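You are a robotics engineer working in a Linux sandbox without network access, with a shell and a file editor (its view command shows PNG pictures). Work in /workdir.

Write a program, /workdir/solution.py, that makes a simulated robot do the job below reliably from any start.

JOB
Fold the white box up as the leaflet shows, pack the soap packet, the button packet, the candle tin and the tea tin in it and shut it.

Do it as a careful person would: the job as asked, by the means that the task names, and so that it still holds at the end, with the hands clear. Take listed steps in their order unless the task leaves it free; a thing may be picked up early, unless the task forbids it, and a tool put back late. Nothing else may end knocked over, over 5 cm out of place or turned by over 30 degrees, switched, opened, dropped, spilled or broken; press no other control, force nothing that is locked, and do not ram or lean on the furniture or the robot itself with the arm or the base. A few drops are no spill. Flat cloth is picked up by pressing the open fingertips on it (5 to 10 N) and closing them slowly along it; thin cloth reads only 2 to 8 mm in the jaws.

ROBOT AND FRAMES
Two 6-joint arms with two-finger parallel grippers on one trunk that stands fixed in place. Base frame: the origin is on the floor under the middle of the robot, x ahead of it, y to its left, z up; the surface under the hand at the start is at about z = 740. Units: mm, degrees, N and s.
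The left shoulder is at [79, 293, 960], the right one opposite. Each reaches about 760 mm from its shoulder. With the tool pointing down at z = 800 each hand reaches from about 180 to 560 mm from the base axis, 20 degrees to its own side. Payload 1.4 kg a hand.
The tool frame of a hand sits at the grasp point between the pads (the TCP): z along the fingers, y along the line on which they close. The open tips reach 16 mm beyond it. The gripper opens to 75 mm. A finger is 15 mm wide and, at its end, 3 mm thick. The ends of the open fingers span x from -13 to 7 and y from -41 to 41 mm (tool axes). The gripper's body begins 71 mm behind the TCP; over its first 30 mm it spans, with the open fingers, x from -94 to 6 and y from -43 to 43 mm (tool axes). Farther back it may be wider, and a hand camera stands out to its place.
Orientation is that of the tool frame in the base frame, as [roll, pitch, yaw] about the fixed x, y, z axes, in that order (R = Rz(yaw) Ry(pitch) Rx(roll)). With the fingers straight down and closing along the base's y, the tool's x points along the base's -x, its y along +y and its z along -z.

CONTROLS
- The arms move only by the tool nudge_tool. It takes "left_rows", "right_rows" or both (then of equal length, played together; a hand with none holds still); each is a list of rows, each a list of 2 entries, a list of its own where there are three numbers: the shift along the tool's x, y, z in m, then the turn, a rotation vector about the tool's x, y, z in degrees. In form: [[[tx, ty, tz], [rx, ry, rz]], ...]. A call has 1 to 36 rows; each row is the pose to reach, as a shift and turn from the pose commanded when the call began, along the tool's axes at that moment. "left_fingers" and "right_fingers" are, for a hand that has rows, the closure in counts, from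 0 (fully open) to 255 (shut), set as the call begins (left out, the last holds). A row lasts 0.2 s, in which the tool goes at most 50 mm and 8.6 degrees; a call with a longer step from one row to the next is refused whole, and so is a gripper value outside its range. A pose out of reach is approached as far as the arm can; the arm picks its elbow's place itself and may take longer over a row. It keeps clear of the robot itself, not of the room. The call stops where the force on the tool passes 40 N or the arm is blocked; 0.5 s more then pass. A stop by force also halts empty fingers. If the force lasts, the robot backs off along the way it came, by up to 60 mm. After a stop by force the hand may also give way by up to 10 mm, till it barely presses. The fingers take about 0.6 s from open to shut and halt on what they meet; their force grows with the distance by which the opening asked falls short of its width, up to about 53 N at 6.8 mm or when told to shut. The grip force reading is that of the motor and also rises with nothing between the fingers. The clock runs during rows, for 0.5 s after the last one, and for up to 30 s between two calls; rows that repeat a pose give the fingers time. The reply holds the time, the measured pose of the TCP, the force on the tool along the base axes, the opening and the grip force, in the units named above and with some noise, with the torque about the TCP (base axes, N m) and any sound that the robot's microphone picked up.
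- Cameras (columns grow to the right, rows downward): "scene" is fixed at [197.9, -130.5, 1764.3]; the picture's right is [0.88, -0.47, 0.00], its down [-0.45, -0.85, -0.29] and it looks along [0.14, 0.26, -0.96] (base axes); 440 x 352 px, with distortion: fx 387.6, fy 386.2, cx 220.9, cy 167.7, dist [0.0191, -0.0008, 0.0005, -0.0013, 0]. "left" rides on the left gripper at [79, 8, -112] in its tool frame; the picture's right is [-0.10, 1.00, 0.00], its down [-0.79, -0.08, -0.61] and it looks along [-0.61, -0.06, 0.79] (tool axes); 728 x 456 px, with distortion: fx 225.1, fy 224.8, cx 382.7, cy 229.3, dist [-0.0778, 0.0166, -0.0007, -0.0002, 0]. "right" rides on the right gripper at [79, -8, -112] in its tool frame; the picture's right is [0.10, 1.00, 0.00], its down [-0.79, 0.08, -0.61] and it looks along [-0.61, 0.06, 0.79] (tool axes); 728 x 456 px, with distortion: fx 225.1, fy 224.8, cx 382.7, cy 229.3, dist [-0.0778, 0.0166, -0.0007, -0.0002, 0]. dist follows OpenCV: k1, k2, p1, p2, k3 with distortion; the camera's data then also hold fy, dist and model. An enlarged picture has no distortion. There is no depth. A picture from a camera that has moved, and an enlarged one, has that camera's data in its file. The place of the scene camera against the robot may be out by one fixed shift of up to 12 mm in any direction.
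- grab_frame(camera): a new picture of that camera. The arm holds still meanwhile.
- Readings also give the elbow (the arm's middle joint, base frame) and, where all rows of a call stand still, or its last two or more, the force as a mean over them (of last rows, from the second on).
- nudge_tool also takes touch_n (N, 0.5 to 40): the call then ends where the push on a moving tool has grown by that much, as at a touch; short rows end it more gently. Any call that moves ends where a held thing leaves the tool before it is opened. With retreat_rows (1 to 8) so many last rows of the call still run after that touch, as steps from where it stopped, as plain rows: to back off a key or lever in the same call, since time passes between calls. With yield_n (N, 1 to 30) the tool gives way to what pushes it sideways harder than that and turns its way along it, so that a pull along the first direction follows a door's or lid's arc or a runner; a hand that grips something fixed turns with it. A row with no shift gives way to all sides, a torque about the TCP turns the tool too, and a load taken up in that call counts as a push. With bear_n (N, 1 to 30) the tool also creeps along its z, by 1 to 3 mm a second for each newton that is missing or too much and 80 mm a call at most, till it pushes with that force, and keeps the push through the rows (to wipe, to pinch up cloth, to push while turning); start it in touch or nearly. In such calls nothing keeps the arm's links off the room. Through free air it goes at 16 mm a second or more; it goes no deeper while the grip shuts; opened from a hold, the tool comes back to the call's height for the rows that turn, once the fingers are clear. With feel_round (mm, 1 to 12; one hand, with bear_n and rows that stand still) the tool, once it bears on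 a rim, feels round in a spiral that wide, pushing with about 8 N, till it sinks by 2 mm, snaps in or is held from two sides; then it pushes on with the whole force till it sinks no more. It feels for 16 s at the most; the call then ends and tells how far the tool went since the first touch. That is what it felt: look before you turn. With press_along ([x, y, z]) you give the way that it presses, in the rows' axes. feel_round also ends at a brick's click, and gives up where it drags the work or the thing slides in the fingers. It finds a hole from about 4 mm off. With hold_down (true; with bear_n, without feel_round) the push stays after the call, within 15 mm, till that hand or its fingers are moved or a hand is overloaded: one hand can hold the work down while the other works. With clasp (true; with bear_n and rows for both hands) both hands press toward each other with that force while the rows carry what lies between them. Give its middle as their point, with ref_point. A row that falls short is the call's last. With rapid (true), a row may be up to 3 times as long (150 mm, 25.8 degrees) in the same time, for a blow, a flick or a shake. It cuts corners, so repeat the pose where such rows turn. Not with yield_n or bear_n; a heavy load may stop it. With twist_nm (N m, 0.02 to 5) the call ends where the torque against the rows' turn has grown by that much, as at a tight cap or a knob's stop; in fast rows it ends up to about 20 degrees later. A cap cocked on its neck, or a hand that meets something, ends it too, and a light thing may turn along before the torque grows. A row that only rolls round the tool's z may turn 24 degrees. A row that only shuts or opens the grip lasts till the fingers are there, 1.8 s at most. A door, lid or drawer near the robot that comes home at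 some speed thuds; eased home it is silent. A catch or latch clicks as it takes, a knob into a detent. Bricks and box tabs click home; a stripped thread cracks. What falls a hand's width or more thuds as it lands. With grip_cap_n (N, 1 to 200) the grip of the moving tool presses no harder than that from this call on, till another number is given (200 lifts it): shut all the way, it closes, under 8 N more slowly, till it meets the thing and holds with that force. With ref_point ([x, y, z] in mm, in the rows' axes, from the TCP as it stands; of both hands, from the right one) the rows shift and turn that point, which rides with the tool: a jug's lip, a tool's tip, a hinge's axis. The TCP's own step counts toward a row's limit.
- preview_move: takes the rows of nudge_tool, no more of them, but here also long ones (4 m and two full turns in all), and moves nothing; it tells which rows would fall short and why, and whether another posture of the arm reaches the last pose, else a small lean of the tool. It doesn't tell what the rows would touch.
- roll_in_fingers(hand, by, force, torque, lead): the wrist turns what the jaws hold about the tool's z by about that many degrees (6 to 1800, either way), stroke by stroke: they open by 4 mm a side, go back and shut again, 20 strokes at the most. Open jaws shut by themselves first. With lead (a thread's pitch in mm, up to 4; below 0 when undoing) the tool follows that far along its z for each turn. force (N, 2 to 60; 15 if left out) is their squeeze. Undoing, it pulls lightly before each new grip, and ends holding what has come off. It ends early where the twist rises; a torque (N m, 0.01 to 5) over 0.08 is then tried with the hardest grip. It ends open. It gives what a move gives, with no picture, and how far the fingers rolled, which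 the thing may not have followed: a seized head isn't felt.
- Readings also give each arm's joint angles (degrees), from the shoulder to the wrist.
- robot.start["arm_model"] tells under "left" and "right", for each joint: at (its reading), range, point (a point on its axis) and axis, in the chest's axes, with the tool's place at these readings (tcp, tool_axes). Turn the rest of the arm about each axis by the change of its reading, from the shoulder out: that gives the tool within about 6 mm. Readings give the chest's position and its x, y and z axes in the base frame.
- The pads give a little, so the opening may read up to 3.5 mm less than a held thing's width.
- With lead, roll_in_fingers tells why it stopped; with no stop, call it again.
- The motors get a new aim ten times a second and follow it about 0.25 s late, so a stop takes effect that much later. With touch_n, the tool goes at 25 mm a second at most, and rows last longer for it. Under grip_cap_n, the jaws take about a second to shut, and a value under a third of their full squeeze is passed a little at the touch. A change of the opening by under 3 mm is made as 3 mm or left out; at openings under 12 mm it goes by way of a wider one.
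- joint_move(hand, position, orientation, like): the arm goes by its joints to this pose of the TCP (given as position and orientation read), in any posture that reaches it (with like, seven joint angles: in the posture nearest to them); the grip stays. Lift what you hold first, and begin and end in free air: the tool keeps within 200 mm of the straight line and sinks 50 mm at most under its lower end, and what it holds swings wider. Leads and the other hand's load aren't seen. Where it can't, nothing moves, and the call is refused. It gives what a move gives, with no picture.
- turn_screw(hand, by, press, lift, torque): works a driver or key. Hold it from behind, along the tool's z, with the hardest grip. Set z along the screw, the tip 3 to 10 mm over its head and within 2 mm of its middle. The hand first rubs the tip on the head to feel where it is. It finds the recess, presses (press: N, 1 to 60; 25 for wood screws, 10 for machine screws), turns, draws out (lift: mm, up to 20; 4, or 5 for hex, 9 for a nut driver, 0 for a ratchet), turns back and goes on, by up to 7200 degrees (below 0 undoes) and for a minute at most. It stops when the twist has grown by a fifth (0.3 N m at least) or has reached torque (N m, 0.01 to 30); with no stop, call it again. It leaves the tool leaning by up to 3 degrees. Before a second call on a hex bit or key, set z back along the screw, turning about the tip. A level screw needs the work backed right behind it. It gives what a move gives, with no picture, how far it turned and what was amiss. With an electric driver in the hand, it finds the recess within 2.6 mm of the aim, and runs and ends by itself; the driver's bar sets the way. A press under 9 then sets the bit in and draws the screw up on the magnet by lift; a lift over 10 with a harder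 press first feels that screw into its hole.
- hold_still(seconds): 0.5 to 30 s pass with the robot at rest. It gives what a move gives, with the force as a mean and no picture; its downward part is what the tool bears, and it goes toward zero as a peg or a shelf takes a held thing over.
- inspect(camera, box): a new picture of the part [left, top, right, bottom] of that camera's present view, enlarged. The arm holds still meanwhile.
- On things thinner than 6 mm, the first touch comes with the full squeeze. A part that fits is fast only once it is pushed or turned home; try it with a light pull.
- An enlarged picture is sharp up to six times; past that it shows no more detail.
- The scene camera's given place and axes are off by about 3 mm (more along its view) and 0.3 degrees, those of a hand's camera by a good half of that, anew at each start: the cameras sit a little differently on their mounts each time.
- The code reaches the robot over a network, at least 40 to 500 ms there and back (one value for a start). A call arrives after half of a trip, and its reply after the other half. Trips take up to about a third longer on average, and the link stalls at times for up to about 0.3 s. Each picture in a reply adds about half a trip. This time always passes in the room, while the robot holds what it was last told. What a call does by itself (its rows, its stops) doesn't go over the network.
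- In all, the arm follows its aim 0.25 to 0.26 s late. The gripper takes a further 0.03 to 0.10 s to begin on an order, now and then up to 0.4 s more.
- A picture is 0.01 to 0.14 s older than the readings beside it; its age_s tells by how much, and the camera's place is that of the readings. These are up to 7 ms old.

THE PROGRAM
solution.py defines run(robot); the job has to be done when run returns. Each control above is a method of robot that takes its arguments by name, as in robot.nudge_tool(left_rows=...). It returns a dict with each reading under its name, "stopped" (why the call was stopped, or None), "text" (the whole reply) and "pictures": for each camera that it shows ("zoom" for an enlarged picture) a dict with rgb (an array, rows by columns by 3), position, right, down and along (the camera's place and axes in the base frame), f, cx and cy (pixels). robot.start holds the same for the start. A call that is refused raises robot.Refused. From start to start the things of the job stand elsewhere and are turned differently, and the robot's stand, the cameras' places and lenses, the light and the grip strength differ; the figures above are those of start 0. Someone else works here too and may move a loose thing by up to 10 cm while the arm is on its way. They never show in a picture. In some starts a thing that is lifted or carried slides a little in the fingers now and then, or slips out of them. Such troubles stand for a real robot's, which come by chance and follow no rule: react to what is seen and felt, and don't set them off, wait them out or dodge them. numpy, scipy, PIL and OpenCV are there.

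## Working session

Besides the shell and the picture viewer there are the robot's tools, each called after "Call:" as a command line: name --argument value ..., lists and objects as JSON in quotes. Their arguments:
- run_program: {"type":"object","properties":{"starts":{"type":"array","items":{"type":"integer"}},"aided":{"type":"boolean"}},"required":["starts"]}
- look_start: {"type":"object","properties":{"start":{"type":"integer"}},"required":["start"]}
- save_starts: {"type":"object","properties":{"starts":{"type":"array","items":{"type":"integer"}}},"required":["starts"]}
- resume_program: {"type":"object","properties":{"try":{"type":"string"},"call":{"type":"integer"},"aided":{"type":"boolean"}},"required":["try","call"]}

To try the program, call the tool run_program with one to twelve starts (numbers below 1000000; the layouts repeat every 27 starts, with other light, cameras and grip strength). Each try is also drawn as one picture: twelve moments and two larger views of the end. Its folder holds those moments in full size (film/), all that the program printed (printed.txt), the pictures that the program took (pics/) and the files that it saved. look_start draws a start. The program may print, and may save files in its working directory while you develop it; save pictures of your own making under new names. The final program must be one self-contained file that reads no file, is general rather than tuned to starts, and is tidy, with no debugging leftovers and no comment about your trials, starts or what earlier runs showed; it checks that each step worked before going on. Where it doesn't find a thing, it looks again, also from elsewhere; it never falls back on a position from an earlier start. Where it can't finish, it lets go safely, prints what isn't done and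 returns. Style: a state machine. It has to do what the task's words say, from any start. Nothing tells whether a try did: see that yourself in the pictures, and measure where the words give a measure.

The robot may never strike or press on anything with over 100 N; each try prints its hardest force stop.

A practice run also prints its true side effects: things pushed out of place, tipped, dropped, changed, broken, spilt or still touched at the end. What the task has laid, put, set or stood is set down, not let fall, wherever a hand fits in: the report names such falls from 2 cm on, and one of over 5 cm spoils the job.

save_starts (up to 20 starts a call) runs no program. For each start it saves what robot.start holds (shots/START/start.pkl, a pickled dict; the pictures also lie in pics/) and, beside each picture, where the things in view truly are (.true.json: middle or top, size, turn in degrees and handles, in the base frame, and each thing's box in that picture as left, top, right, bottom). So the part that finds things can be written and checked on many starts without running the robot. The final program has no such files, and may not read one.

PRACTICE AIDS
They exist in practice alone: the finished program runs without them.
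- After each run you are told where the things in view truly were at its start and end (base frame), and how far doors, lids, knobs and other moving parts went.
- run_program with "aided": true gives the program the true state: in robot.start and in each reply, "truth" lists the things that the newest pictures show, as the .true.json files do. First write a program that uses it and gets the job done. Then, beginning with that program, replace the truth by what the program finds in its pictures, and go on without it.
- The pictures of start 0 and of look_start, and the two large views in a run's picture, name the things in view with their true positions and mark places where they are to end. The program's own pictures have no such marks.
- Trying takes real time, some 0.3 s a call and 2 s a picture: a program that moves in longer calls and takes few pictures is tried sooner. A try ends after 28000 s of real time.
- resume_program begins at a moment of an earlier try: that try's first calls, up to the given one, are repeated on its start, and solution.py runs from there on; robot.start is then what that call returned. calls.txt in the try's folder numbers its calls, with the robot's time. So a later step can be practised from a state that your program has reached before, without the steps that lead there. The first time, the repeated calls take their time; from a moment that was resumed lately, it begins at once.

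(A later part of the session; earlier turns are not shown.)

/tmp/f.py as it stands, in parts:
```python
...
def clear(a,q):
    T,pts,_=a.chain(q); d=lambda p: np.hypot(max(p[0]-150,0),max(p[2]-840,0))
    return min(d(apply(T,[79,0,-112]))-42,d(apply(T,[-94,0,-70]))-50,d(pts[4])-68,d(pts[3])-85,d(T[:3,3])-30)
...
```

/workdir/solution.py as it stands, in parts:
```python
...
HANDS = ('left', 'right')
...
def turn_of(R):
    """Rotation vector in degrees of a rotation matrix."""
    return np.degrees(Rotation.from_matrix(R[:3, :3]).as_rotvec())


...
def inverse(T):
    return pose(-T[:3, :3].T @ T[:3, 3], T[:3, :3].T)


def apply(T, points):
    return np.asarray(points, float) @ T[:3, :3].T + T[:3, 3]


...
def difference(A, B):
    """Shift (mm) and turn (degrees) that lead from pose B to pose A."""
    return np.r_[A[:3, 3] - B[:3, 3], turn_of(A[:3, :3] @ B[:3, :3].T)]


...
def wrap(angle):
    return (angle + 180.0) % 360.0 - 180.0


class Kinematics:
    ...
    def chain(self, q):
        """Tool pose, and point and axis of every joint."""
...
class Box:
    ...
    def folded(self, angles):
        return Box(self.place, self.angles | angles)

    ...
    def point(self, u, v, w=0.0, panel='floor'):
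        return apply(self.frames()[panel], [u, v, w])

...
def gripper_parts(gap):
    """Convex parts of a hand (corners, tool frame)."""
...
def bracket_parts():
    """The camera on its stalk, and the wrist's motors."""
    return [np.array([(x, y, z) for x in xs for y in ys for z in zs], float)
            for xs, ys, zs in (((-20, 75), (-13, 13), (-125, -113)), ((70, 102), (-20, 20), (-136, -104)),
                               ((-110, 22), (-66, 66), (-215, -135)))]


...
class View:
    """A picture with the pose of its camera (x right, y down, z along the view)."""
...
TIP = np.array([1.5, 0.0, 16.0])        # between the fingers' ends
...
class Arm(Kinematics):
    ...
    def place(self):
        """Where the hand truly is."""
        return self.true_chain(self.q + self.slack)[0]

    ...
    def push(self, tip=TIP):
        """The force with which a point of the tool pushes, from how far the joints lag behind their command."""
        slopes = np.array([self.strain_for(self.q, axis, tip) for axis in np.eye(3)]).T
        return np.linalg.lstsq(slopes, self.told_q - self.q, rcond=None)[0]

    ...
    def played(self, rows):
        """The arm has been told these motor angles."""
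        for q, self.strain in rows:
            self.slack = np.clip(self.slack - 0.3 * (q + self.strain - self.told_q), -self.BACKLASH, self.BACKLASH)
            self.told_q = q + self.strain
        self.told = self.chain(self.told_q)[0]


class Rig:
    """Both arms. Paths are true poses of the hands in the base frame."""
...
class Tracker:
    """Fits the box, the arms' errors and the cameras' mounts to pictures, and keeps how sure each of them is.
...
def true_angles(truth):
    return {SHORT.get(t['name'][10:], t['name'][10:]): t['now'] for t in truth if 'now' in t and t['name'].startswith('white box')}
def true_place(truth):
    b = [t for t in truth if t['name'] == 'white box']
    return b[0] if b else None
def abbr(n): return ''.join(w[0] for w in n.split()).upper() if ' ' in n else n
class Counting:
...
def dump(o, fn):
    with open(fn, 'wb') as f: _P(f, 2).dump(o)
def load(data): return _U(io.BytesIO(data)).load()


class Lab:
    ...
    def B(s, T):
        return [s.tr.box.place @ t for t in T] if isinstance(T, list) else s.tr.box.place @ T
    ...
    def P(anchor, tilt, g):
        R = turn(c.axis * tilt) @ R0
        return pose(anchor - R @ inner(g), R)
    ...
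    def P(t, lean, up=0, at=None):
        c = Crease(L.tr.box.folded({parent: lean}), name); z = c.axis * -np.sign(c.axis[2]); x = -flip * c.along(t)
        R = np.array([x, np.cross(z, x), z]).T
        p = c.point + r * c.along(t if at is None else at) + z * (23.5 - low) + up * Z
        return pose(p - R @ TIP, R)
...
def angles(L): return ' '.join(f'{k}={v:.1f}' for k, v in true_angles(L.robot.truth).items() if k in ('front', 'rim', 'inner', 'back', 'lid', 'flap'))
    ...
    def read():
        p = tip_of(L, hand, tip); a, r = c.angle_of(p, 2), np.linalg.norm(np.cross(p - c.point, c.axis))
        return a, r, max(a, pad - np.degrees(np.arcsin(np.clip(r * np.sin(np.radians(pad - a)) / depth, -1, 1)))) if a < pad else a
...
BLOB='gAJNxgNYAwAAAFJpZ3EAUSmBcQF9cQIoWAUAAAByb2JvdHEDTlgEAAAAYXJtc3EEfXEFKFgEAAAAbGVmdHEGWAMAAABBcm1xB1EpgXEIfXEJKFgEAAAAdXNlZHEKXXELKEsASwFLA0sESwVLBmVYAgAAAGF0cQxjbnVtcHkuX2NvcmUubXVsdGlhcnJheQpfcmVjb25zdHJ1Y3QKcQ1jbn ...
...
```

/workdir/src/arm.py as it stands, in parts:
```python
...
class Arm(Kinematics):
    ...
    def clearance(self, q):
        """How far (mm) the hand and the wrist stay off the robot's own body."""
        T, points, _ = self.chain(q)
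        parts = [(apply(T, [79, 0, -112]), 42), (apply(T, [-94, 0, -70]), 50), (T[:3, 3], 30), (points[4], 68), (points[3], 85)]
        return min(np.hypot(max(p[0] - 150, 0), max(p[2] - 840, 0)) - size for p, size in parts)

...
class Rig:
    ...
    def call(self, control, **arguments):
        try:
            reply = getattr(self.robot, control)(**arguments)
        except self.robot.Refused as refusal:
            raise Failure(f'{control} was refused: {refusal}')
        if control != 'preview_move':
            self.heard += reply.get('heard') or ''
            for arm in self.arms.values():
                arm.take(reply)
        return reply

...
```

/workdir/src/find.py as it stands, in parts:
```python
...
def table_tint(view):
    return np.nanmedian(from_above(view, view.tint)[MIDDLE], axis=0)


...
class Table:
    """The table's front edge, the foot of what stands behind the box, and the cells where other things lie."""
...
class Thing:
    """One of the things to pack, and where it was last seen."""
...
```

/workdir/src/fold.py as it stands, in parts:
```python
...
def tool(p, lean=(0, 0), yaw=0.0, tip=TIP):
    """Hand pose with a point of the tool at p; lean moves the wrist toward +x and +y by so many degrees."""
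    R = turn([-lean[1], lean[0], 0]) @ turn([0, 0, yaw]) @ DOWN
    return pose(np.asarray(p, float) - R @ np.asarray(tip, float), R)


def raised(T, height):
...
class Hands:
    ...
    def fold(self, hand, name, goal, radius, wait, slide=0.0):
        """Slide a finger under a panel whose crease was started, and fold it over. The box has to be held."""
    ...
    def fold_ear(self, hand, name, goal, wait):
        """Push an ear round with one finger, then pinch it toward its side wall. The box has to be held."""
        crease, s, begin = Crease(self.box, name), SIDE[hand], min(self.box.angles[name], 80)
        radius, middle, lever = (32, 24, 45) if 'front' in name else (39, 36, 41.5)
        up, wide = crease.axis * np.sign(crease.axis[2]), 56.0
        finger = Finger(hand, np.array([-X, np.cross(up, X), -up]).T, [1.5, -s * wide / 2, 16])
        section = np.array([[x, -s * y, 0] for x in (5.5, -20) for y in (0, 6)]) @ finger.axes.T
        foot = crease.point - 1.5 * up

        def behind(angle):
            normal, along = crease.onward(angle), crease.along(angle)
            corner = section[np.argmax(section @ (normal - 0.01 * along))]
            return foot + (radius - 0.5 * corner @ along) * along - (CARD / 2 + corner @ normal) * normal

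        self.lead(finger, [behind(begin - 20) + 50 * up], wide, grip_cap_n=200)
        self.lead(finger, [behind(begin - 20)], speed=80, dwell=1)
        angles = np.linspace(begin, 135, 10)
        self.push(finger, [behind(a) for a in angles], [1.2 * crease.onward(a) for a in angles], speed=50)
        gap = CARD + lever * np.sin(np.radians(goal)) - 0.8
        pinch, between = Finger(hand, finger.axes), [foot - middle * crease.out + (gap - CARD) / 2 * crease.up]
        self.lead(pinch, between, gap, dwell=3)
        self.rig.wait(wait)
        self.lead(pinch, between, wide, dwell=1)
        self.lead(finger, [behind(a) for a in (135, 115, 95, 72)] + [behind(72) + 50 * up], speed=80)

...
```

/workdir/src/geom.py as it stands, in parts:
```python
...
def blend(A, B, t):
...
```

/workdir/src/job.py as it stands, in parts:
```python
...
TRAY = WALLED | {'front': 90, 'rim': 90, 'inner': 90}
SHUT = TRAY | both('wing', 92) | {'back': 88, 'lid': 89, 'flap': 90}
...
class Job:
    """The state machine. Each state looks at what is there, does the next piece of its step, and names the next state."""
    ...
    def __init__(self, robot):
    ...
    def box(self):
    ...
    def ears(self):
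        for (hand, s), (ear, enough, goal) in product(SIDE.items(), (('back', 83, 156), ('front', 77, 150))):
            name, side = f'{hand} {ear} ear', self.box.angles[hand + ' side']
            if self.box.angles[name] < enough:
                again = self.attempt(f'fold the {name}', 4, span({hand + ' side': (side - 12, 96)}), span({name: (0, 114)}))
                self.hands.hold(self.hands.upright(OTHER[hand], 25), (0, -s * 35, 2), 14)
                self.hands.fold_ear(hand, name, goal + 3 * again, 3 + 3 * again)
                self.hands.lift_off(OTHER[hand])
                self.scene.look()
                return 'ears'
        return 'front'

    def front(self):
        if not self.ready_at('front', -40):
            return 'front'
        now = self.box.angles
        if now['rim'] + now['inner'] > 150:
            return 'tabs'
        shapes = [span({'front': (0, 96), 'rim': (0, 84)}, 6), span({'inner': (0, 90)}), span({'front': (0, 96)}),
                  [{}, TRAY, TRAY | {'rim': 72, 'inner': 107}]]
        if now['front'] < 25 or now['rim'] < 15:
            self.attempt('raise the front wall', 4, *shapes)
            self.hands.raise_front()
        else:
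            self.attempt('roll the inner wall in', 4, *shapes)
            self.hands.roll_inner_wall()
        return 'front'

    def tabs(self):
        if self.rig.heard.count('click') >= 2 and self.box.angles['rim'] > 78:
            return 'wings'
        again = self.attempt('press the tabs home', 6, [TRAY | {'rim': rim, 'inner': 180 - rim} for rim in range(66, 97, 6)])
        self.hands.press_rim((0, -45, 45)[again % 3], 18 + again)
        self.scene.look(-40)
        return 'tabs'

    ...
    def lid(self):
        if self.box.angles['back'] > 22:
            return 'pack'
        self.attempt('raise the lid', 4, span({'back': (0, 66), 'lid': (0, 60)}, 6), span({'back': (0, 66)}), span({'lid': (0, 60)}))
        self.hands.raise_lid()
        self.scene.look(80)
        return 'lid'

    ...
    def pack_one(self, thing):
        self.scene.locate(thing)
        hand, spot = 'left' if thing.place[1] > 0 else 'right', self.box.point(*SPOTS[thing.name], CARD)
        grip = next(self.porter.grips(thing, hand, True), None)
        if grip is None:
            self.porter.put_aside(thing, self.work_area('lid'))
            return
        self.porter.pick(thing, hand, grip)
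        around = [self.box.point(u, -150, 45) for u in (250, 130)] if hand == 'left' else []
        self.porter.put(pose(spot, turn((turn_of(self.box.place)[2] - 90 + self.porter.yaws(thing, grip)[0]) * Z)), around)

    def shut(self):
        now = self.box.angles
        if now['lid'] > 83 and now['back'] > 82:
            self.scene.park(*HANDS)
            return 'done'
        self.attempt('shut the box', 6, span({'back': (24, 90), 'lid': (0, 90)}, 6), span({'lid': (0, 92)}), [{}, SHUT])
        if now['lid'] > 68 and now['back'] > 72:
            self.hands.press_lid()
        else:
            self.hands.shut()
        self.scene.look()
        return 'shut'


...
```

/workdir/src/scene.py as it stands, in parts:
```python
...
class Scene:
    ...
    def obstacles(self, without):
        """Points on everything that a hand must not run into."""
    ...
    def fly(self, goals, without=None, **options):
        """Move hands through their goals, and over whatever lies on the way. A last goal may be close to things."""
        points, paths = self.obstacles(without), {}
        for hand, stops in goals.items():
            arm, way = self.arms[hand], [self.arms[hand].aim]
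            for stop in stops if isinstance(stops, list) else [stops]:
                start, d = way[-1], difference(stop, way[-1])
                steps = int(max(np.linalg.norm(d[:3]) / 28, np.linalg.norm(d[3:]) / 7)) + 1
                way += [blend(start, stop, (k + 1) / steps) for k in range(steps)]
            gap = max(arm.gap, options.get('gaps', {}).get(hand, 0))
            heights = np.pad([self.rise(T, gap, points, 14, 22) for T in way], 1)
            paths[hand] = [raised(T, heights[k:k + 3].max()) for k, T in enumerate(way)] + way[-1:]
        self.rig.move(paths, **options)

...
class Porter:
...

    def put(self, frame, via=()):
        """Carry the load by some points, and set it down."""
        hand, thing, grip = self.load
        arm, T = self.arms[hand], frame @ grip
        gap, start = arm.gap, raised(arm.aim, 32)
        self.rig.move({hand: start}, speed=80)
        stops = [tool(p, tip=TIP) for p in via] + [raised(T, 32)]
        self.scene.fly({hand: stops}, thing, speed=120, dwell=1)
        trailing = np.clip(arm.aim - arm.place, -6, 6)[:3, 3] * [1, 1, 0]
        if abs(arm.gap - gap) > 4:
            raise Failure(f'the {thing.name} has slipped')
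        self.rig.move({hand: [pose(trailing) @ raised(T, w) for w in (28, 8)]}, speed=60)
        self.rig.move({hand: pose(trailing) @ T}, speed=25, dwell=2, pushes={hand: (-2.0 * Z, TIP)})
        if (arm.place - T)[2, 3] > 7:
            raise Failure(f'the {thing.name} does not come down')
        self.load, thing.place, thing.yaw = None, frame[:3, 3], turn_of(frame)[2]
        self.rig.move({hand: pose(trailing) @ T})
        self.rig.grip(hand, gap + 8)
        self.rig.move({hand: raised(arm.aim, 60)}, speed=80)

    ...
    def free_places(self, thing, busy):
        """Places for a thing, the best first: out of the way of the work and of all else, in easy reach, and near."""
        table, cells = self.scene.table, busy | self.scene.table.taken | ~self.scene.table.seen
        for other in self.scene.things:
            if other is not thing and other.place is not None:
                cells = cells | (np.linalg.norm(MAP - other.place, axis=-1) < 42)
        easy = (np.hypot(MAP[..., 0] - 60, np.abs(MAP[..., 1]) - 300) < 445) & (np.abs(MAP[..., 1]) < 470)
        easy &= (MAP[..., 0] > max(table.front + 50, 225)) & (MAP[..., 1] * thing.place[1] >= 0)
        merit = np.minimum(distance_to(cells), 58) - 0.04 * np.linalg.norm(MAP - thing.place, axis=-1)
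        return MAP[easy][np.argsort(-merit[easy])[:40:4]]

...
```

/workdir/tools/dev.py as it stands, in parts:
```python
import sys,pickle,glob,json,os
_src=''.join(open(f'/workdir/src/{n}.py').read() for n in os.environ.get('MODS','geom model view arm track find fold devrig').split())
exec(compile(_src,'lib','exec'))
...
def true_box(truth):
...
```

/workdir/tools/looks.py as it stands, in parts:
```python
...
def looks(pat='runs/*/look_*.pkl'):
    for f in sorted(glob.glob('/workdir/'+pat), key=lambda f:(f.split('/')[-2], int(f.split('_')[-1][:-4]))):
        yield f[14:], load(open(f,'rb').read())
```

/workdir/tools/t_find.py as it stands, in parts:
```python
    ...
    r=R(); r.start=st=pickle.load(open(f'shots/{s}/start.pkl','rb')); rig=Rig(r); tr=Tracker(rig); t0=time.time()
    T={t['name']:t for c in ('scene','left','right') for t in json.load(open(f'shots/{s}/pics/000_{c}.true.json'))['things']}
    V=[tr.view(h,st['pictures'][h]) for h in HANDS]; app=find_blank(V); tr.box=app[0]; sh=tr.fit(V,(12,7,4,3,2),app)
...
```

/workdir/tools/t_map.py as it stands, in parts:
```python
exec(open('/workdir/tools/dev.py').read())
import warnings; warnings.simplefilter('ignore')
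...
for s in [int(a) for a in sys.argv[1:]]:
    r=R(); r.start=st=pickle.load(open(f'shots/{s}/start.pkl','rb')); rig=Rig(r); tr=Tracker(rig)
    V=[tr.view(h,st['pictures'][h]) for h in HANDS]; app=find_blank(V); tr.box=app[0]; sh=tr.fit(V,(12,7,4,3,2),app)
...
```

```bash
cd /workdir && df -h . | tail -1 && du -sh runs && ls runs/046_start20/pics | head -4 && python3 - <<'E'
def sub(fn, a, b):
    s=open(fn).read(); assert s.count(a)==1,(fn,a[:50],s.count(a)); open(fn,'w').write(s.replace(a,b))
sub('src/job.py',"self.box.point(u, -150, 45)","self.box.point(u, -135, 45)")
sub('src/job.py',"[0]) * Z)), around)\n","[0]) * Z)), around)\n        thing.packed = True\n")
E
cat > src/devrun.py <<'E'

import time as _time, traceback, functools
DEV = dict(robot=None, job=None, said={}, depth=0)
def log(*a):
    with open('log.txt', 'a') as f: print(f"[{DEV['robot'].n}]", *a, file=f)
def _getstate(s):
    d = {k: v for k, v in s.__dict__.items() if k not in ('light', 'tint', 'warm', 'smoothed', 'rgb', 'hidden')}
    return d | {'png': cv2.imencode('.png', s.rgb)[1], 'hid': cv2.imencode('.png', s.hidden)[1]}
def _setstate(s, d):
    rgb = cv2.imdecode(d.pop('png'), 1); hid = cv2.imdecode(d.pop('hid'), 0)
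    View.__init__(s, dict(rgb=rgb, right=X, down=Y, along=Z, position=X, f=1, cx=0, cy=0)); s.__dict__.update(d); s.hidden = hid
View.__getstate__, View.__setstate__ = _getstate, _setstate
Rig.__getstate__ = lambda s: s.__dict__ | {'robot': None}
def truth_line():
    t = DEV['robot'].truth or []; b = true_place(t); out = ''
    if b: out += f"({b['centre'][0]:.0f},{b['centre'][1]:.0f},{b['yaw']+90:.0f}{',z%d t%d' % (b['centre'][2], b['tilt']) if b['tilt'] or b['centre'][2] > 742 else ''}) "
    old = DEV['said']; new = {k: v for k, v in true_angles(t).items() if abs(v - old.get(k, 0)) > 1.4}; old |= new
    return out + ' '.join(f'{abbr(k)}={v:.0f}' for k, v in sorted(new.items()))
def traced(cls, name, args=True):
    f = getattr(cls, name)
    @functools.wraps(f)
    def g(s, *a, **k):
        label = name + ' ' + ' '.join(getattr(x, 'name', x) for x in a if isinstance(x, (str, Thing)))
        DEV['depth'] += 1
        try: r = f(s, *a, **k)
        except Failure as e: log('  ' * DEV['depth'] + label, 'FAILED', str(e)[:150], truth_line()); raise
        finally: DEV['depth'] -= 1
        log('  ' * (DEV['depth'] + 1) + label, '' if r is None else np.round(r, 1), truth_line()); return r
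    setattr(cls, name, g)
for _n in 'drag shift pry swing fold fold_ear slip_under raise_front roll_inner_wall press_rim raise_lid bring_lid_over shut press_lid'.split(): traced(Hands, _n)
for _n in ('pick', 'put'): traced(Porter, _n)
traced(Scene, 'locate')
_move = Rig.move
def move(s, paths, *a, **k):
    try: _move(s, paths, *a, **k)
    finally:
        job = DEV['job']
        if job.box is not None and DEV['depth']:
            I = inverse(job.box.place); b = true_place(DEV['robot'].truth or []); t = true_angles(DEV['robot'].truth or [])
            old = DEV.setdefault('fine', {}); new = {n: v for n, v in t.items() if abs(v - old.get(n, 0)) > 0.9}; old |= new
            tips = {h: (k.get('pushes') or {}).get(h, (0, TIP))[1] for h in set(paths) | set(k.get('gaps') or {})}
            with open('fine.txt', 'a') as f:
                print(f"[{DEV['robot'].n}]", sys._getframe(1).f_code.co_name[:4], b and (round(b['centre'][0]), round(b['centre'][1]), round(b['yaw'] + 90)), *(f'{abbr(n)}={v:.0f}' for n, v in new.items()),
                      *(f"| {h[0]} {apply(I @ s.arms[h].place, tip)} F {I[:3, :3] @ s.arms[h].push(np.array(tip))} g{s.arms[h].gap:.0f}" for h, tip in tips.items()), (DEV['robot'].last or {}).get('heard') or '', file=f)
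import sys
Rig.move = move
_follow = Tracker.follow
def follow(s, views, choices, far=False):
    R = DEV['robot']; dump((s, views, choices, far, DEV['truths']), f'look_{R.n}_{int(far)}.pkl')
    share = _follow(s, views, choices, far); t = {}; b = None
    for T in DEV['truths']: t |= true_angles(T or []); b = true_place(T or []) or b
    p = s.box.place; out = f'look{"F" * far} {share:.2f} ({p[0, 3]:.0f},{p[1, 3]:.0f},{turn_of(p)[2]:.0f}) '
    if b: out += f"err({p[0, 3] - b['centre'][0]:.0f},{p[1, 3] - b['centre'][1]:.0f},{wrap(turn_of(p)[2] - b['yaw'] - 90):.0f}) "
    names = {n for c in choices for a in c for n in a}
    log('    ' + out + ' '.join(f"{abbr(n)}={v:.0f}" + (f'/{t[n]:.0f}' if n in t else '') for n, v in s.box.angles.items()
                                if (n in names and len(names) < 5) or n in names and ' ' not in n or abs(v - t.get(n, v)) > 3.5))
    return share
Tracker.follow = follow
_picture = Rig.picture
def picture(s, hand):
    r = _picture(s, hand); DEV['truths'] = DEV.get('truths', [])[-1:] + [DEV['robot'].truth]; return r
Rig.picture = picture
_Table = Table.__init__
def table(s, *a):
    dump(a, 'table.pkl'); _Table(s, *a); job = DEV['job']; b = true_place(DEV['robot'].truth or []); p = job.box.place
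    log('table', s.front, s.back, 'box', p[:2, 3], turn_of(p)[2].round(1), b and (b['centre'][:2], b['yaw'] + 90), [t.place is not None and t.place[:2].round().tolist() for t in job.scene.things],
        [(a.offsets, a.base[:3, 3]) for a in job.rig.arms.values()])
Table.__init__ = table
class Halt(Exception): pass
def staged(name):
    f = getattr(Job, name)
    def g(s):
        views, s.scene.views = s.scene.views, s.scene.views if name == 'survey' else []
        dump((DEV['robot'].n, s), f"mark_{DEV['robot'].n}.pkl"); s.scene.views = views
        log(name.upper(), 't', round((DEV['robot'].last or {}).get('time_s', 0)))
        if name == UNTIL or sum(s.troubles.values()) > DEV['troubles'] + TROUBLES: raise Halt
        try: return f(s)
        except Failure as e: log('FAILURE', str(e)[:200]); raise
    setattr(Job, name, g)
for _n in Job.STEPS: staged(_n)
def run(robot):
    robot = DEV['robot'] = Counting(robot)
    if BLOB: robot.n, job = load(base64.b64decode(BLOB)); job.rig.robot = robot
    else: job = Job(robot)
    DEV['job'], DEV['troubles'] = job, sum(job.troubles.values())
    try: job.run()
    except Halt: print('halted at', job.state)
    except Exception: print(traceback.format_exc()[-900:])
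E
cat > tools/build.py <<'E'
# build.py [dev] [until=STATE] [mark=FILE] [troubles=N]
import sys,base64
o=dict(a.partition('=')[::2] for a in sys.argv[1:])
rd=lambda n: open(f'/workdir/src/{n}.py').read()
s=''.join(rd(n) for n in 'geom model view arm track find fold scene job'.split())
if o:
    s+=rd('devrig')+rd('devrun')+f"UNTIL={o.get('until')!r}\nTROUBLES={int(o.get('troubles',99))}\nBLOB={base64.b64encode(open(o['mark'],'rb').read()).decode() if 'mark' in o else None!r}\n"
open('/workdir/solution.py','w').write(s); compile(s,'solution.py','exec'); print(len(s.splitlines()),'lines')
E
sed -i "s/'geom model view arm track find fold devrig'/'geom model view arm track find fold scene job devrig'/" tools/dev.py
cat > tools/dry.py <<'E'
# dry run without physics: reach, clearance, hand to hand distance.   dry.py start:E ...
exec(open('/workdir/tools/dev.py').read())
import warnings,traceback; warnings.simplefilter('ignore')
from scipy.spatial.distance import cdist
W={}
def where():
    return '/'.join(f.name for f in traceback.extract_stack() if f.filename=='lib' and f.name not in ('run','go','lead','push','move'))
def cloud(a,q):
    T,pts,_=a.chain(q); P=[]
    for part in gripper_parts(a.gap)+bracket_parts():
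        t=np.linspace(0,1,3)[:,None,None,None]; P.append((part[:,None]*t+part[None]*(1-t)).reshape(-1,3)[::3])
    return apply(T,np.concatenate(P)),pts
def fmove(self,paths,speed=150.,spin=38.,gaps=None,dwell=0,pushes=None,**o):
    paths={h:p if isinstance(p,list) else [p] for h,p in paths.items()}
    for h,g in (gaps or {}).items(): paths.setdefault(h,[self.arms[h].aim]); self.arms[h].gap=max(g,3) if g!=52 else 68
    plan=self.plan(paths,speed,spin,pushes or {}); w=where(); self.rows=getattr(self,'rows',0)+len(next(iter(plan.values())))+dwell+3
    for k in range(0,len(next(iter(plan.values()))),3):
        Q={h:plan[h][-1-k][0] if h in plan else a.q for h,a in self.arms.items()}
        (A,ja),(B,jb)=[cloud(self.arms[h],Q[h]) for h in HANDS]
        d=min(cdist(A,B).min(),cdist(ja[3:5],jb[3:5]).min()-90)
        if d<25: W[w,'hands']=min(W.get((w,'hands'),99),d)
        low=min(A[:,2].min(),B[:,2].min())-TABLE
        if low<-9: W[w,'low']=min(W.get((w,'low'),99),low)
    for h,qs in plan.items():
        a=self.arms[h]; c=min(a.clearance(q+st) for q,st in qs); room=min(min((q+st-a.low).min(),(a.high-q-st).min()) for q,st in qs)
        prev=a.told
        for q,st in qs:
            T=a.chain(q+st)[0]; d=difference(T,prev); prev=T
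            if np.linalg.norm(d[:3])>49 or np.linalg.norm(d[3:])>8.5: W[w,'step']=np.linalg.norm(d[3:])
        if c<3: W[w,h+' body']=min(W.get((w,h+' body'),99),c)
        if room<4: W[w,h+' room']=min(W.get((w,h+' room'),99),room)
        a.played(qs); a.q=qs[-1][0]; a.slack*=0
Rig.move=fmove; Rig.wait=lambda *a:None; Rig.settle=lambda s:None; Rig.picture=lambda s,h:None
def grip(s,h,gap,force=200):
    s.arms[h].gap=gap if gap else 3 if force>20 else 41; return s.arms[h].gap
Rig.grip=grip
Tracker.follow=lambda *a:1.0; Thing.shows_within=lambda s,*a:99*s.packed
def after(name,f):
    g=getattr(Hands,name)
    def h(s,*a,**k):
        try: g(s,*a,**k)
        except Failure as e:
            W[name,str(e)]=0
        s.tracker.box=s.box.folded(f(s,*a))
    setattr(Hands,name,h)
after('pry',lambda s,h,n:{n:6}); after('fold',lambda s,h,n:{n:57 if n=='flap' else 95 if 'wing' in n else 80}); after('fold_ear',lambda s,h,n,*a:{n:88})
after('raise_front',lambda s:{'front':48,'rim':36}); after('roll_inner_wall',lambda s:TRAY); after('raise_lid',lambda s:{'back':37}); after('shut',lambda s:{'back':80,'lid':75}); after('press_lid',lambda s:SHUT)
after('press_rim',lambda s,*a:setattr(s.rig,'heard','click click') or {})
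class R: pass
for arg in sys.argv[1:]:
    s,E=map(int,arg.split(':')); W.clear()
    r=R(); r.start=st=pickle.load(open(f'shots/{s}/start.pkl','rb')); job=Job(r); sc=job.scene
    T={t['name']:t for c in ('scene','left','right') for t in json.load(open(f'shots/{s}/pics/000_{c}.true.json'))['things']}
    V=sc.views; sc.tints={v.hand:table_tint(v) for v in V}; sc.tracker.box=true_box(T.values())
    for t in sc.things: t.place,t.yaw=np.r_[T[t.name]['centre'][:2],740.],T[t.name]['yaw']
    sc.table=Table(V,sc.tints,sc.box,sc.things); E0=sc.table.front; sc.table.front,sc.table.back=E,E+495; sc.table.seen[:]=True; sc.table.taken&=MAP[...,1]<-300
    sc.tracker.view=lambda h,p:V[0]; sc.notice=lambda v:sc.things
    moves=[]; put=job.porter.put; job.porter.put=lambda f,via=():(moves.append(f"{job.porter.load[1].name[:4]}{job.porter.load[1].place[:2].round().astype(int)}>{f[:2,3].round().astype(int)}") if not (job.state=='pack' and abs(f[1,3])<150) else 0,put(f,via))
    job.state='sides'; job.back_off=lambda:None
    try:
        while job.state!='done': job.state=getattr(job,job.state)()
    except Failure as e: print('FAIL',job.state,e,'/'.join(f.name for f in traceback.extract_tb(e.__traceback__)))
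    print(arg,'E0',E0,f'{job.rig.rows/5:.0f}s',*moves,{k[33:37]:v for k,v in job.tries.items() if k.startswith('bring')})
    for k,v in W.items(): print('    ',*k,round(v))
E
python3 tools/build.py && time python3 tools/dry.py 0:150
```

```text
/dev/vda        252G  2.1G   80G   3% /
618M	runs
1057_right.json
1057_right.png
1832 lines
FAIL pack the left hand cannot reach [462.  70. 897.] <module>/pack/pack_one/<lambda>/put/fly/fmove/plan
0:150 E0 82.0 563s soap[230 236]>[260 350] butt[ 376 -193]>[ 395 -315] cand[347 270]>[360 345] {'can ': 1, 'n be': 1}
     ears/fold_ear left body 2
     ears/fold_ear right body 2
     flap/fold_panel/fold/swing hands 22
real	0m7.123s
user	0m7.134s
sys	0m0.081s
```

```bash
cd /workdir && sed -i 's/self.box.point(u, -135, 45) for u in (250, 130)/self.box.point(u, -146, 45) for u in (250, 110)/' src/job.py && python3 tools/dry.py 0:150 1:150 5:110 7:120 9:115 10:130 13:100 22:110 > /tmp/a.txt & cd /workdir; sleep 1; python3 tools/dry.py 14:260 17:280 23:230 21:235 24:200 12:190 26:170 2:170 3:180 > /tmp/b.txt; wait; cat /tmp/a.txt /tmp/b.txt | cut -c1-190
```

```text
FAIL pack the left hand cannot reach [472.  57. 855.] <module>/pack/pack_one/<lambda>/put/fly/fmove/plan
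0:150 E0 82.0 563s soap[230 236]>[260 350] butt[ 376 -193]>[ 395 -315] cand[347 270]>[360 345] {'can ': 1, 'n be': 1}
     ears/fold_ear left body 2
     ears/fold_ear right body 2
     flap/fold_panel/fold/swing hands 22
FAIL pack the left hand cannot reach [472.  56. 855.] <module>/pack/pack_one/<lambda>/put/fly/fmove/plan
1:150 E0 167.0 592s soap[450 264]>[495 305] butt[ 474 -300]>[ 440 -350] cand[302 283]>[300 345] {'can ': 1, 'n be': 1}
     ears/fold_ear left body 2
     ears/fold_ear right body 2
     flap/fold_panel/fold/swing hands 22
FAIL pack the left hand cannot reach [472.  57. 855.] <module>/pack/pack_one/<lambda>/put/fly/fmove/plan
5:110 E0 82.0 559s soap[247 273]>[265 345] cand[342 274]>[365 345] tea [ 255 -196]>[ 230 -250] {'can ': 1, 'n be': 1}
     ears/fold_ear left body -1
     ears/fold_ear right body -1
     flap/fold_panel/fold/swing hands 22
FAIL pack could not pack the soap packet in 7 tries <module>/pack/attempt
7:120 E0 162.0 678s butt[ 323 -179]>[ 440 -250] tea [ 372 -114]>[ 370 -320] soap[219 313]>[230 315] soap[230 315]>[230 315] soap[230 315]>[230 315] soap[230 315]>[230 315] soap[230 315]>[230
     ears/fold_ear left body -1
     ears/fold_ear right body -1
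     flap/fold_panel/fold/swing hands 22
FAIL pack the left hand cannot reach [472.  56. 855.] <module>/pack/pack_one/<lambda>/put/fly/fmove/plan
9:115 E0 157.0 545s butt[ 276 -123]>[ 440 -250] tea [374 -90]>[ 490 -335] {'can ': 1, 'n be': 1}
     ears/fold_ear left body -1
     ears/fold_ear right body -1
     flap/fold_panel/fold/swing hands 22
FAIL pack the left hand cannot reach [472.  56. 855.] <module>/pack/pack_one/<lambda>/put/fly/fmove/plan
10:130 E0 82.0 582s soap[344 314]>[335 345] butt[ 345 -182]>[ 440 -245] cand[415 281]>[450 330] tea [ 441 -145]>[ 375 -320] {'can ': 1, 'n be': 1}
     ears/fold_ear left body 0
     ears/fold_ear right body 0
     flap/fold_panel/fold/swing hands 22
FAIL pack the left hand cannot reach [472.  56. 855.] <module>/pack/pack_one/<lambda>/put/fly/fmove/plan
13:100 E0 152.0 557s soap[317 259]>[280 345] butt[ 367 -141]>[ 440 -240] tea [ 243 -160]>[ 230 -250] {'can ': 1, 'n be': 1}
     ears/fold_ear left body -1
     ears/fold_ear right body -1
     flap/fold_panel/fold/swing hands 22
FAIL pack the left hand cannot reach [472.  57. 855.] <module>/pack/pack_one/<lambda>/put/fly/fmove/plan
22:110 E0 167.0 559s soap[391 289]>[390 345] cand[346 207]>[290 345] tea [ 397 -235]>[ 440 -240] {'can ': 1, 'n be': 1}
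     ears/fold_ear left body -1
     ears/fold_ear right body -1
     flap/fold_panel/fold/swing hands 22
FAIL pack the left hand cannot reach [478.  57. 855.] <module>/pack/pack_one/<lambda>/put/fly/fmove/plan
14:260 E0 257.0 545s butt[ 385 -161]>[ 340 -320] soap[585 285]>[500 285] {'can ': 1, 'n be': 1}
     flap/fold_panel/fold/swing hands 23
FAIL pack the left hand cannot reach [498.  73. 801.] <module>/pack/pack_one/<lambda>/put/fly/fmove/plan
17:280 E0 277.0 543s soap[350 175]>[350 345] cand[487 206]>[500 320] {'can ': 1, 'n be': 1}
     flap/fold_panel/fold/swing hands 23
FAIL pack the left hand cannot reach [472.  57. 855.] <module>/pack/pack_one/<lambda>/put/fly/fmove/plan
23:230 E0 257.0 567s soap[328 165]>[330 345] butt[ 389 -288]>[ 370 -320] cand[412 185]>[495 305] {'can ': 1, 'n be': 1}
     ears/fold_ear left body 2
     ears/fold_ear right body 2
     flap/fold_panel/fold/swing hands 22
FAIL pack the left hand cannot reach [472.  57. 855.] <module>/pack/pack_one/<lambda>/put/fly/fmove/plan
21:235 E0 222.0 565s butt[ 319 -167]>[ 440 -250] cand[324 272]>[325 345] tea [ 490 -164]>[ 345 -320] {'can ': 1, 'n be': 1}
     ears/fold_ear left body 2
     ears/fold_ear right body 2
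     flap/fold_panel/fold/swing hands 22
FAIL pack the left hand cannot reach [472.  56. 855.] <module>/pack/pack_one/<lambda>/put/fly/fmove/plan
24:200 E0 217.0 559s soap[387 275]>[385 345] butt[ 433 -152]>[ 440 -240] tea [ 300 -233]>[ 275 -315] {'can ': 1, 'n be': 1}
     ears/fold_ear left body 2
     ears/fold_ear right body 2
     flap/fold_panel/fold/swing hands 22
FAIL pack the left hand cannot reach [472.  56. 855.] <module>/pack/pack_one/<lambda>/put/fly/fmove/plan
12:190 E0 217.0 581s soap[463 287]>[490 310] butt[ 571 -102]>[ 500 -245] cand[335 251]>[335 345] tea [ 451 -159]>[ 355 -320] {'can ': 1, 'n be': 1}
     ears/fold_ear left body 2
     ears/fold_ear right body 2
     flap/fold_panel/fold/swing hands 22
FAIL pack the left hand cannot reach [472.  57. 855.] <module>/pack/pack_one/<lambda>/put/fly/fmove/plan
26:170 E0 132.0 542s cand[365 243]>[365 345] soap[598 195]>[495 210] {'can ': 1, 'n be': 1}
     ears/fold_ear left body 2
     ears/fold_ear right body 2
     flap/fold_panel/fold/swing hands 22
FAIL pack the left hand cannot reach [472.  57. 855.] <module>/pack/pack_one/<lambda>/put/fly/fmove/plan
2:170 E0 157.0 565s soap[271 307]>[270 345] butt[ 337 -285]>[ 430 -305] tea [ 338 -122]>[ 230 -240] {'can ': 1, 'n be': 1}
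     ears/fold_ear left body 2
     ears/fold_ear right body 2
     flap/fold_panel/fold/swing hands 22
FAIL pack the left hand cannot reach [472.  56. 855.] <module>/pack/pack_one/<lambda>/put/fly/fmove/plan
3:180 E0 217.0 543s soap[383 262]>[385 345] butt[ 306 -269]>[ 305 -320] {'can ': 1, 'n be': 1}
     ears/fold_ear left body 2
     ears/fold_ear right body 2
     flap/fold_panel/fold/swing hands 22
```

```bash
cd /workdir && python3 - <<'E'
def sub(fn, a, b):
    s=open(fn).read(); assert s.count(a)==1,(fn,a[:50],s.count(a)); open(fn,'w').write(s.replace(a,b))
sub('src/job.py',"        around = [self.box.point(u, -146, 45) for u in (250, 110)] if hand == 'left' else []\n","")
sub('src/job.py',"[0]) * Z)), around)","[0]) * Z)))")
sub('src/scene.py','''    def put(self, frame, via=()):
        """Carry the load by some points, and set it down."""''','''    def put(self, frame):
        """Carry the load to a place, and set it down."""''')
sub('src/scene.py','''        stops = [tool(p, tip=TIP) for p in via] + [raised(T, 32)]
        self.scene.fly({hand: stops}, thing''','''        self.scene.fly({hand: raised(T, 32)}, thing''')
sub('src/scene.py','''        """Move hands through their goals, and over whatever lies on the way. A last goal may be close to things."""
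        points, paths = self.obstacles(without), {}
        for hand, stops in goals.items():
            arm, way = self.arms[hand], [self.arms[hand].aim]
            for stop in stops if isinstance(stops, list) else [stops]:
                start, d = way[-1], difference(stop, way[-1])
                steps = int(max(np.linalg.norm(d[:3]) / 28, np.linalg.norm(d[3:]) / 7)) + 1
                way += [blend(start, stop, (k + 1) / steps) for k in range(steps)]
''','''        """Move hands to their goals, over whatever lies on the way."""
        points, paths = self.obstacles(without), {}
        for hand, goal in goals.items():
            arm, d = self.arms[hand], difference(goal, self.arms[hand].aim)
            steps = int(max(np.linalg.norm(d[:3]) / 28, np.linalg.norm(d[3:]) / 7)) + 1
            way = [blend(arm.aim, goal, k / steps) for k in range(steps + 1)]
''')
sub('src/scene.py',"max(table.front + 50, 225)","max(table.front + 50, 265)")
sub('src/fold.py',"foot = crease.point - 1.5 * up","foot = crease.point + 1.5 * up")
sub('tools/dry.py',"lambda f,via=():","lambda f:")
sub('tools/dry.py',"put(f,via))","put(f))")
sub('tools/dry.py',"if d<25","if d<18")
sub('tools/dry.py',"if c<3","if c<0")
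sub('tools/dry.py',""",*moves,{k[33:37]:v for k,v in job.tries.items() if k.startswith('bring')})""",""",len(moves),[v for k,v in job.tries.items() if k.startswith('bring')])""")
E
python3 tools/dry.py 0:150 1:150 5:110 7:120 9:115 10:130 13:100 22:110 4:150 6:150 8:190 11:150 15:200 > /tmp/a.txt & cd /workdir; sleep 1; python3 tools/dry.py 14:260 17:280 23:230 21:235 24:200 12:190 26:170 2:170 3:180 16:200 18:120 19:150 20:160 25:170 > /tmp/b.txt; wait; cat /tmp/a.txt /tmp/b.txt | cut -c1-150
```

```text
0:150 E0 82.0 707s 3 [1, 1, 1, 1]
     shut/shut hands 3
1:150 E0 167.0 736s 3 [3, 1, 1, 1]
     shut/shut hands 3
5:110 E0 82.0 701s 3 [1, 1, 1, 1]
     shut/shut hands 3
7:120 E0 162.0 708s 3 [1, 1, 1, 1]
     shut/shut hands 3
9:115 E0 157.0 689s 2 [1, 1, 1, 1]
     shut/shut hands 3
10:130 E0 82.0 723s 4 [1, 1, 1, 1]
     shut/shut hands 3
13:100 E0 152.0 700s 3 [1, 1, 1, 1]
     shut/shut hands 3
22:110 E0 167.0 724s 4 [1, 1, 1, 1]
     shut/shut hands 3
4:150 E0 162.0 705s 3 [1, 1, 1, 1]
     shut/shut hands 3
6:150 E0 212.0 685s 2 [1, 1, 1, 1]
     shut/shut hands 3
8:190 E0 227.0 709s 3 [1, 1, 1, 1]
     shut/shut hands 3
11:150 E0 167.0 704s 3 [1, 1, 1, 1]
     shut/shut hands 3
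15:200 E0 227.0 703s 3 [1, 1, 1, 1]
     shut/shut hands 3
14:260 E0 257.0 688s 2 [1, 1, 1, 1]
     shut/shut hands 3
17:280 E0 277.0 708s 3 [1, 1, 1, 1]
     shut/shut hands 3
23:230 E0 257.0 731s 4 [1, 1, 1, 1]
     shut/shut hands 3
21:235 E0 222.0 707s 3 [1, 1, 1, 1]
     shut/shut hands 3
24:200 E0 217.0 724s 4 [1, 1, 1, 1]
     shut/shut hands 3
12:190 E0 217.0 723s 4 [1, 1, 1, 1]
     shut/shut hands 3
26:170 E0 132.0 682s 2 [1, 1, 1, 1]
     pack/pack_one/put/fly left room 4
     shut/shut hands 3
2:170 E0 157.0 708s 3 [1, 1, 1, 1]
     shut/shut hands 3
3:180 E0 217.0 684s 2 [1, 1, 1, 1]
     shut/shut hands 3
16:200 E0 227.0 683s 2 [1, 1, 1, 1]
     shut/shut hands 3
18:120 E0 157.0 706s 3 [1, 1, 1, 1]
     shut/shut hands 3
19:150 E0 222.0 694s 2 [1, 1, 1, 1]
     shut/shut hands 3
20:160 E0 167.0 701s 3 [1, 1, 1, 1]
     shut/shut hands 3
25:170 E0 217.0 681s 2 [1, 1, 1, 1]
     shut/shut hands 3
```

```bash
cd /workdir
python3 tools/build.py dev troubles=0
```

```text
1952 lines
```

Call:
run_program --starts '[108]' --aided true

```text
start 108: the program ran to its end; ended at 3 s after 3 calls; force stops 0; side effects: none; picture: runs/048_start108/film.png
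truly, at the start (base frame, mm): white box middle [374.0, 25.0, 741.0], turned -63.0 degrees; soap packet middle [230.0, 236.0, 749.0], turned 63.0 degrees; white box inside top [375.0, 26.0, 743.0], turned -63.0 degrees; button packet middle [376.0, -193.0, 749.0], turned 106.0 degrees; candle tin middle [347.0, 270.0, 750.0], turned 125.0 degrees; tea tin middle [483.0, -263.0, 750.0], turned -11.0 degrees; white box right front ear middle [343.0, -125.0, 741.0], turned to -0.0 degrees (shut 90.0, open 0.0); white box left side middle [319.0, 132.0, 741.0], turned to 0.0 degrees (shut 90.0, open 0.0); white box left front ear middle [235.0, 89.0, 741.0], turned to -0.0 degrees (shut 90.0, open 0.0); white box inner wall middle [243.0, -41.0, 741.0], turned to -0.0 degrees (shut 90.0, open 0.0); white box wall top middle [267.0, -29.0, 741.0], turned to -0.0 degrees (shut 90.0, open 0.0); white box left back ear middle [402.0, 174.0, 741.0], turned to 0.0 degrees (shut 90.0, open 0.0); white box front wall middle [291.0, -17.0, 741.0], turned to -0.0 degrees (shut 90.0, open 0.0); white box right side middle [428.0, -82.0, 741.0], turned to 0.0 degrees (shut 90.0, open 0.0); white box back wall middle [456.0, 67.0, 741.0], turned to -0.0 degrees (shut 90.0, open 0.0); white box left lid wing middle [487.0, 206.0, 741.0], turned to 0.0 degrees (shut 90.0, open 0.0)
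truly, at the end (base frame, mm): white box middle [374.0, 25.0, 741.0], turned -63.0 degrees; soap packet middle [230.0, 236.0, 749.0], turned 63.0 degrees; white box inside top [375.0, 26.0, 743.0], turned -63.0 degrees; button packet middle [376.0, -193.0, 749.0], turned 106.0 degrees; candle tin middle [347.0, 270.0, 750.0], turned 125.0 degrees; tea tin middle [483.0, -263.0, 750.0], turned -11.0 degrees; white box left back ear middle [402.0, 174.0, 741.0], turned to 0.0 degrees (shut 90.0, open 0.0); white box right side middle [428.0, -82.0, 741.0], turned to 0.0 degrees (shut 90.0, open 0.0); white box right front ear middle [343.0, -125.0, 741.0], turned to -0.0 degrees (shut 90.0, open 0.0); white box left side middle [319.0, 132.0, 741.0], turned to 0.0 degrees (shut 90.0, open 0.0); white box left lid wing middle [487.0, 206.0, 741.0], turned to 0.0 degrees (shut 90.0, open 0.0); white box front wall middle [291.0, -17.0, 741.0], turned to -0.0 degrees (shut 90.0, open 0.0); white box right back ear middle [510.0, -40.0, 741.0], turned to 0.0 degrees (shut 90.0, open 0.0); white box back wall middle [456.0, 67.0, 741.0], turned to -0.0 degrees (shut 90.0, open 0.0); white box wall top middle [267.0, -29.0, 741.0], turned to -0.0 degrees (shut 90.0, open 0.0); white box inner wall middle [243.0, -41.0, 741.0], turned to -0.0 degrees (shut 90.0, open 0.0)
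truly, parts that move: white box right front ear turns from 90 (shut) to 0 (open) degrees: -0 at the start, -0 to -0 on the way, -0 at the end; white box left side turns from 90 (shut) to 0 (open) degrees: 0 at the start, 0 to 0 on the way, 0 at the end; white box left front ear turns from 90 (shut) to 0 (open) degrees: -0 at the start, -0 to -0 on the way, -0 at the end; white box inner wall turns from 90 (shut) to 0 (open) degrees: -0 at the start, -0 to -0 on the way, -0 at the end; white box wall top turns from 90 (shut) to 0 (open) degrees: -0 at the start, -0 to -0 on the way, -0 at the end; white box left back ear turns from 90 (shut) to 0 (open) degrees: 0 at the start, 0 to 0 on the way, 0 at the end; white box front wall turns from 90 (shut) to 0 (open) degrees: -0 at the start, -0 to -0 on the way, -0 at the end; white box right side turns from 90 (shut) to 0 (open) degrees: 0 at the start, 0 to 0 on the way, 0 at the end
~~~~^^
  File "solution.py", line 1938, in g
    try: return f(s)
                ~^^^
  File "solution.py", line 1714, in survey
    self.scene.survey()
    ~~~~~~~~~~~~~~~~~^^
  File "solution.py", line 1436, in survey
    views += [tracker.view(hand, self.rig.picture(hand)) for hand in HANDS]
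                                 ~~~~~~~~~~~~~~~~^^^^^^
  File "solution.py", line 1922, in picture
    r = _picture(s, hand); DEV['truths'] = DEV.get('truths', [])[-1:] + [DEV['robot'].truth]; return r
  File "solution.py", line 605, in picture
    return self.call('grab_frame', camera=hand)['pictures'][hand]
           ~~~~~~~~~^^^^^^^^^^^^^^^^^^^^^^^^^^^
  File "solution.py", line 533, in call
    arm.take(reply)
    ~~~~~~~~^^^^^^^
  File "solution.py", line 451, in take
    angles = reply[self.hand + '_orientation']
             ~~~~~^^^^^^^^^^^^^^^^^^^^^^^^^^^^
KeyError: 'left_orientation'
```

```bash
cd /workdir && python3 - <<'E'
def sub(fn, a, b):
    s=open(fn).read(); assert s.count(a)==1,(fn,a[:50],s.count(a)); open(fn,'w').write(s.replace(a,b))
sub('src/arm.py',"if control != 'preview_move':","if control not in ('preview_move', 'grab_frame'):")
E
cat > tools/sub.py <<'E'
import os; os.chdir('/workdir')
def sub(fn, a, b):
    fn=fn if '/' in fn else f'src/{fn}.py'
    s=open(fn).read(); assert s.count(a)==1,(fn,a[:60],s.count(a)); open(fn,'w').write(s.replace(a,b))
def cut(fn, a, z, b):
    fn=fn if '/' in fn else f'src/{fn}.py'
    s=open(fn).read(); i=s.index(a); j=s.index(z,i) if z else len(s); open(fn,'w').write(s[:i]+b+s[j:])
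E
python3 tools/build.py dev troubles=0
```

```text
1952 lines
```

Call:
run_program --starts '[108]' --aided true

```text
start 108: the program ran to its end; ended at 78 s after 84 calls; force stops 0; side effects: none; picture: runs/049_start108/film.png
truly, at the start (base frame, mm): white box middle [374.0, 25.0, 741.0], turned -63.0 degrees; soap packet middle [230.0, 236.0, 749.0], turned 63.0 degrees; white box inside top [375.0, 26.0, 743.0], turned -63.0 degrees; button packet middle [376.0, -193.0, 749.0], turned 106.0 degrees; candle tin middle [347.0, 270.0, 750.0], turned 125.0 degrees; tea tin middle [483.0, -263.0, 750.0], turned -11.0 degrees; white box right front ear middle [343.0, -125.0, 741.0], turned to -0.0 degrees (shut 90.0, open 0.0); white box left side middle [319.0, 132.0, 741.0], turned to 0.0 degrees (shut 90.0, open 0.0); white box left front ear middle [235.0, 89.0, 741.0], turned to -0.0 degrees (shut 90.0, open 0.0); white box inner wall middle [243.0, -41.0, 741.0], turned to -0.0 degrees (shut 90.0, open 0.0); white box wall top middle [267.0, -29.0, 741.0], turned to -0.0 degrees (shut 90.0, open 0.0); white box left back ear middle [402.0, 174.0, 741.0], turned to 0.0 degrees (shut 90.0, open 0.0); white box front wall middle [291.0, -17.0, 741.0], turned to -0.0 degrees (shut 90.0, open 0.0); white box right side middle [428.0, -82.0, 741.0], turned to 0.0 degrees (shut 90.0, open 0.0); white box back wall middle [456.0, 67.0, 741.0], turned to -0.0 degrees (shut 90.0, open 0.0); white box left lid wing middle [487.0, 206.0, 741.0], turned to 0.0 degrees (shut 90.0, open 0.0)
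truly, at the end (base frame, mm): white box middle [374.0, 25.0, 741.0], turned -63.0 degrees; soap packet middle [272.0, 346.0, 749.0], turned 1.0 degrees; white box inside top [375.0, 26.0, 743.0], turned -63.0 degrees; button packet middle [376.0, -193.0, 749.0], turned 106.0 degrees; candle tin middle [347.0, 270.0, 750.0], turned 125.0 degrees; tea tin middle [483.0, -263.0, 750.0], turned -11.0 degrees; white box right front ear middle [343.0, -125.0, 741.0], turned to -0.0 degrees (shut 90.0, open 0.0); white box right side middle [428.0, -82.0, 741.0], turned to 0.0 degrees (shut 90.0, open 0.0); white box front wall middle [291.0, -17.0, 741.0], turned to -0.0 degrees (shut 90.0, open 0.0); white box wall top middle [267.0, -29.0, 741.0], turned to -0.0 degrees (shut 90.0, open 0.0); white box right back ear middle [510.0, -40.0, 741.0], turned to 0.0 degrees (shut 90.0, open 0.0); white box inner wall middle [243.0, -41.0, 741.0], turned to -0.0 degrees (shut 90.0, open 0.0); white box left back ear middle [402.0, 174.0, 741.0], turned to 0.0 degrees (shut 90.0, open 0.0); white box left side middle [319.0, 132.0, 741.0], turned to 0.0 degrees (shut 90.0, open 0.0); white box left lid wing middle [487.0, 206.0, 741.0], turned to 0.0 degrees (shut 90.0, open 0.0); white box left front ear middle [235.0, 89.0, 741.0], turned to -0.0 degrees (shut 90.0, open 0.0)
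truly, parts that move: white box right front ear turns from 90 (shut) to 0 (open) degrees: -0 at the start, -0 to -0 on the way, -0 at the end; white box left side turns from 90 (shut) to 0 (open) degrees: 0 at the start, 0 to 0 on the way, 0 at the end; white box left front ear turns from 90 (shut) to 0 (open) degrees: -0 at the start, -0 to -0 on the way, -0 at the end; white box inner wall turns from 90 (shut) to 0 (open) degrees: -0 at the start, -0 to -0 on the way, -0 at the end; white box wall top turns from 90 (shut) to 0 (open) degrees: -0 at the start, -0 to -0 on the way, -0 at the end; white box left back ear turns from 90 (shut) to 0 (open) degrees: 0 at the start, 0 to 0 on the way, 0 at the end; white box front wall turns from 90 (shut) to 0 (open) degrees: -0 at the start, -0 to -0 on the way, -0 at the end; white box right side turns from 90 (shut) to 0 (open) degrees: 0 at the start, 0 to 0 on the way, 0 at the end
Trouble while trying to fold the sides up: the button packet is no longer under the hand
halted at sides
```

```bash
cd /workdir && cut -c1-200 $(ls -d runs/* | tail -1)/log.txt
```

```text
[0] SURVEY t 0
[28] table 167.0 670.0 box [370.5  23.4] 26.8 ([374.0, 25.0], 27.0) [[227.0, 235.0], [373.0, -194.0], [345.0, 271.0], [482.0, -265.0]] [(array([ 0.3,  1. , -0.3,  0.8,  1.3, -0.2]), array([16.8, -3.7,
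[28] SIDES t 0
[32]     look 0.97 (370,24,27) err(-4,-1,-0) 
[37]   locate soap packet  (374,25,27) 
[47]   pick soap packet left  (374,25,27) 
[61]   put   (374,25,27) 
[61] SIDES t 58
[65]     look 0.96 (371,24,27) err(-3,-1,-0) 
[70]   locate button packet  (374,25,27) 
[76]   pick button packet right FAILED the button packet is no longer under the hand (374,25,27) 
[76] FAILURE the button packet is no longer under the hand
[84] SIDES t 78
```

```bash
cd /workdir && ls runs/049*/pics | tail -8; python3 tools/mont.py 2 0.8 $(ls runs/049*/pics/*.png | tail -2)
```

```text
074_right.json
074_right.png
080_right.json
080_right.png
084_right.json
084_right.png
087_right.json
087_right.png
```

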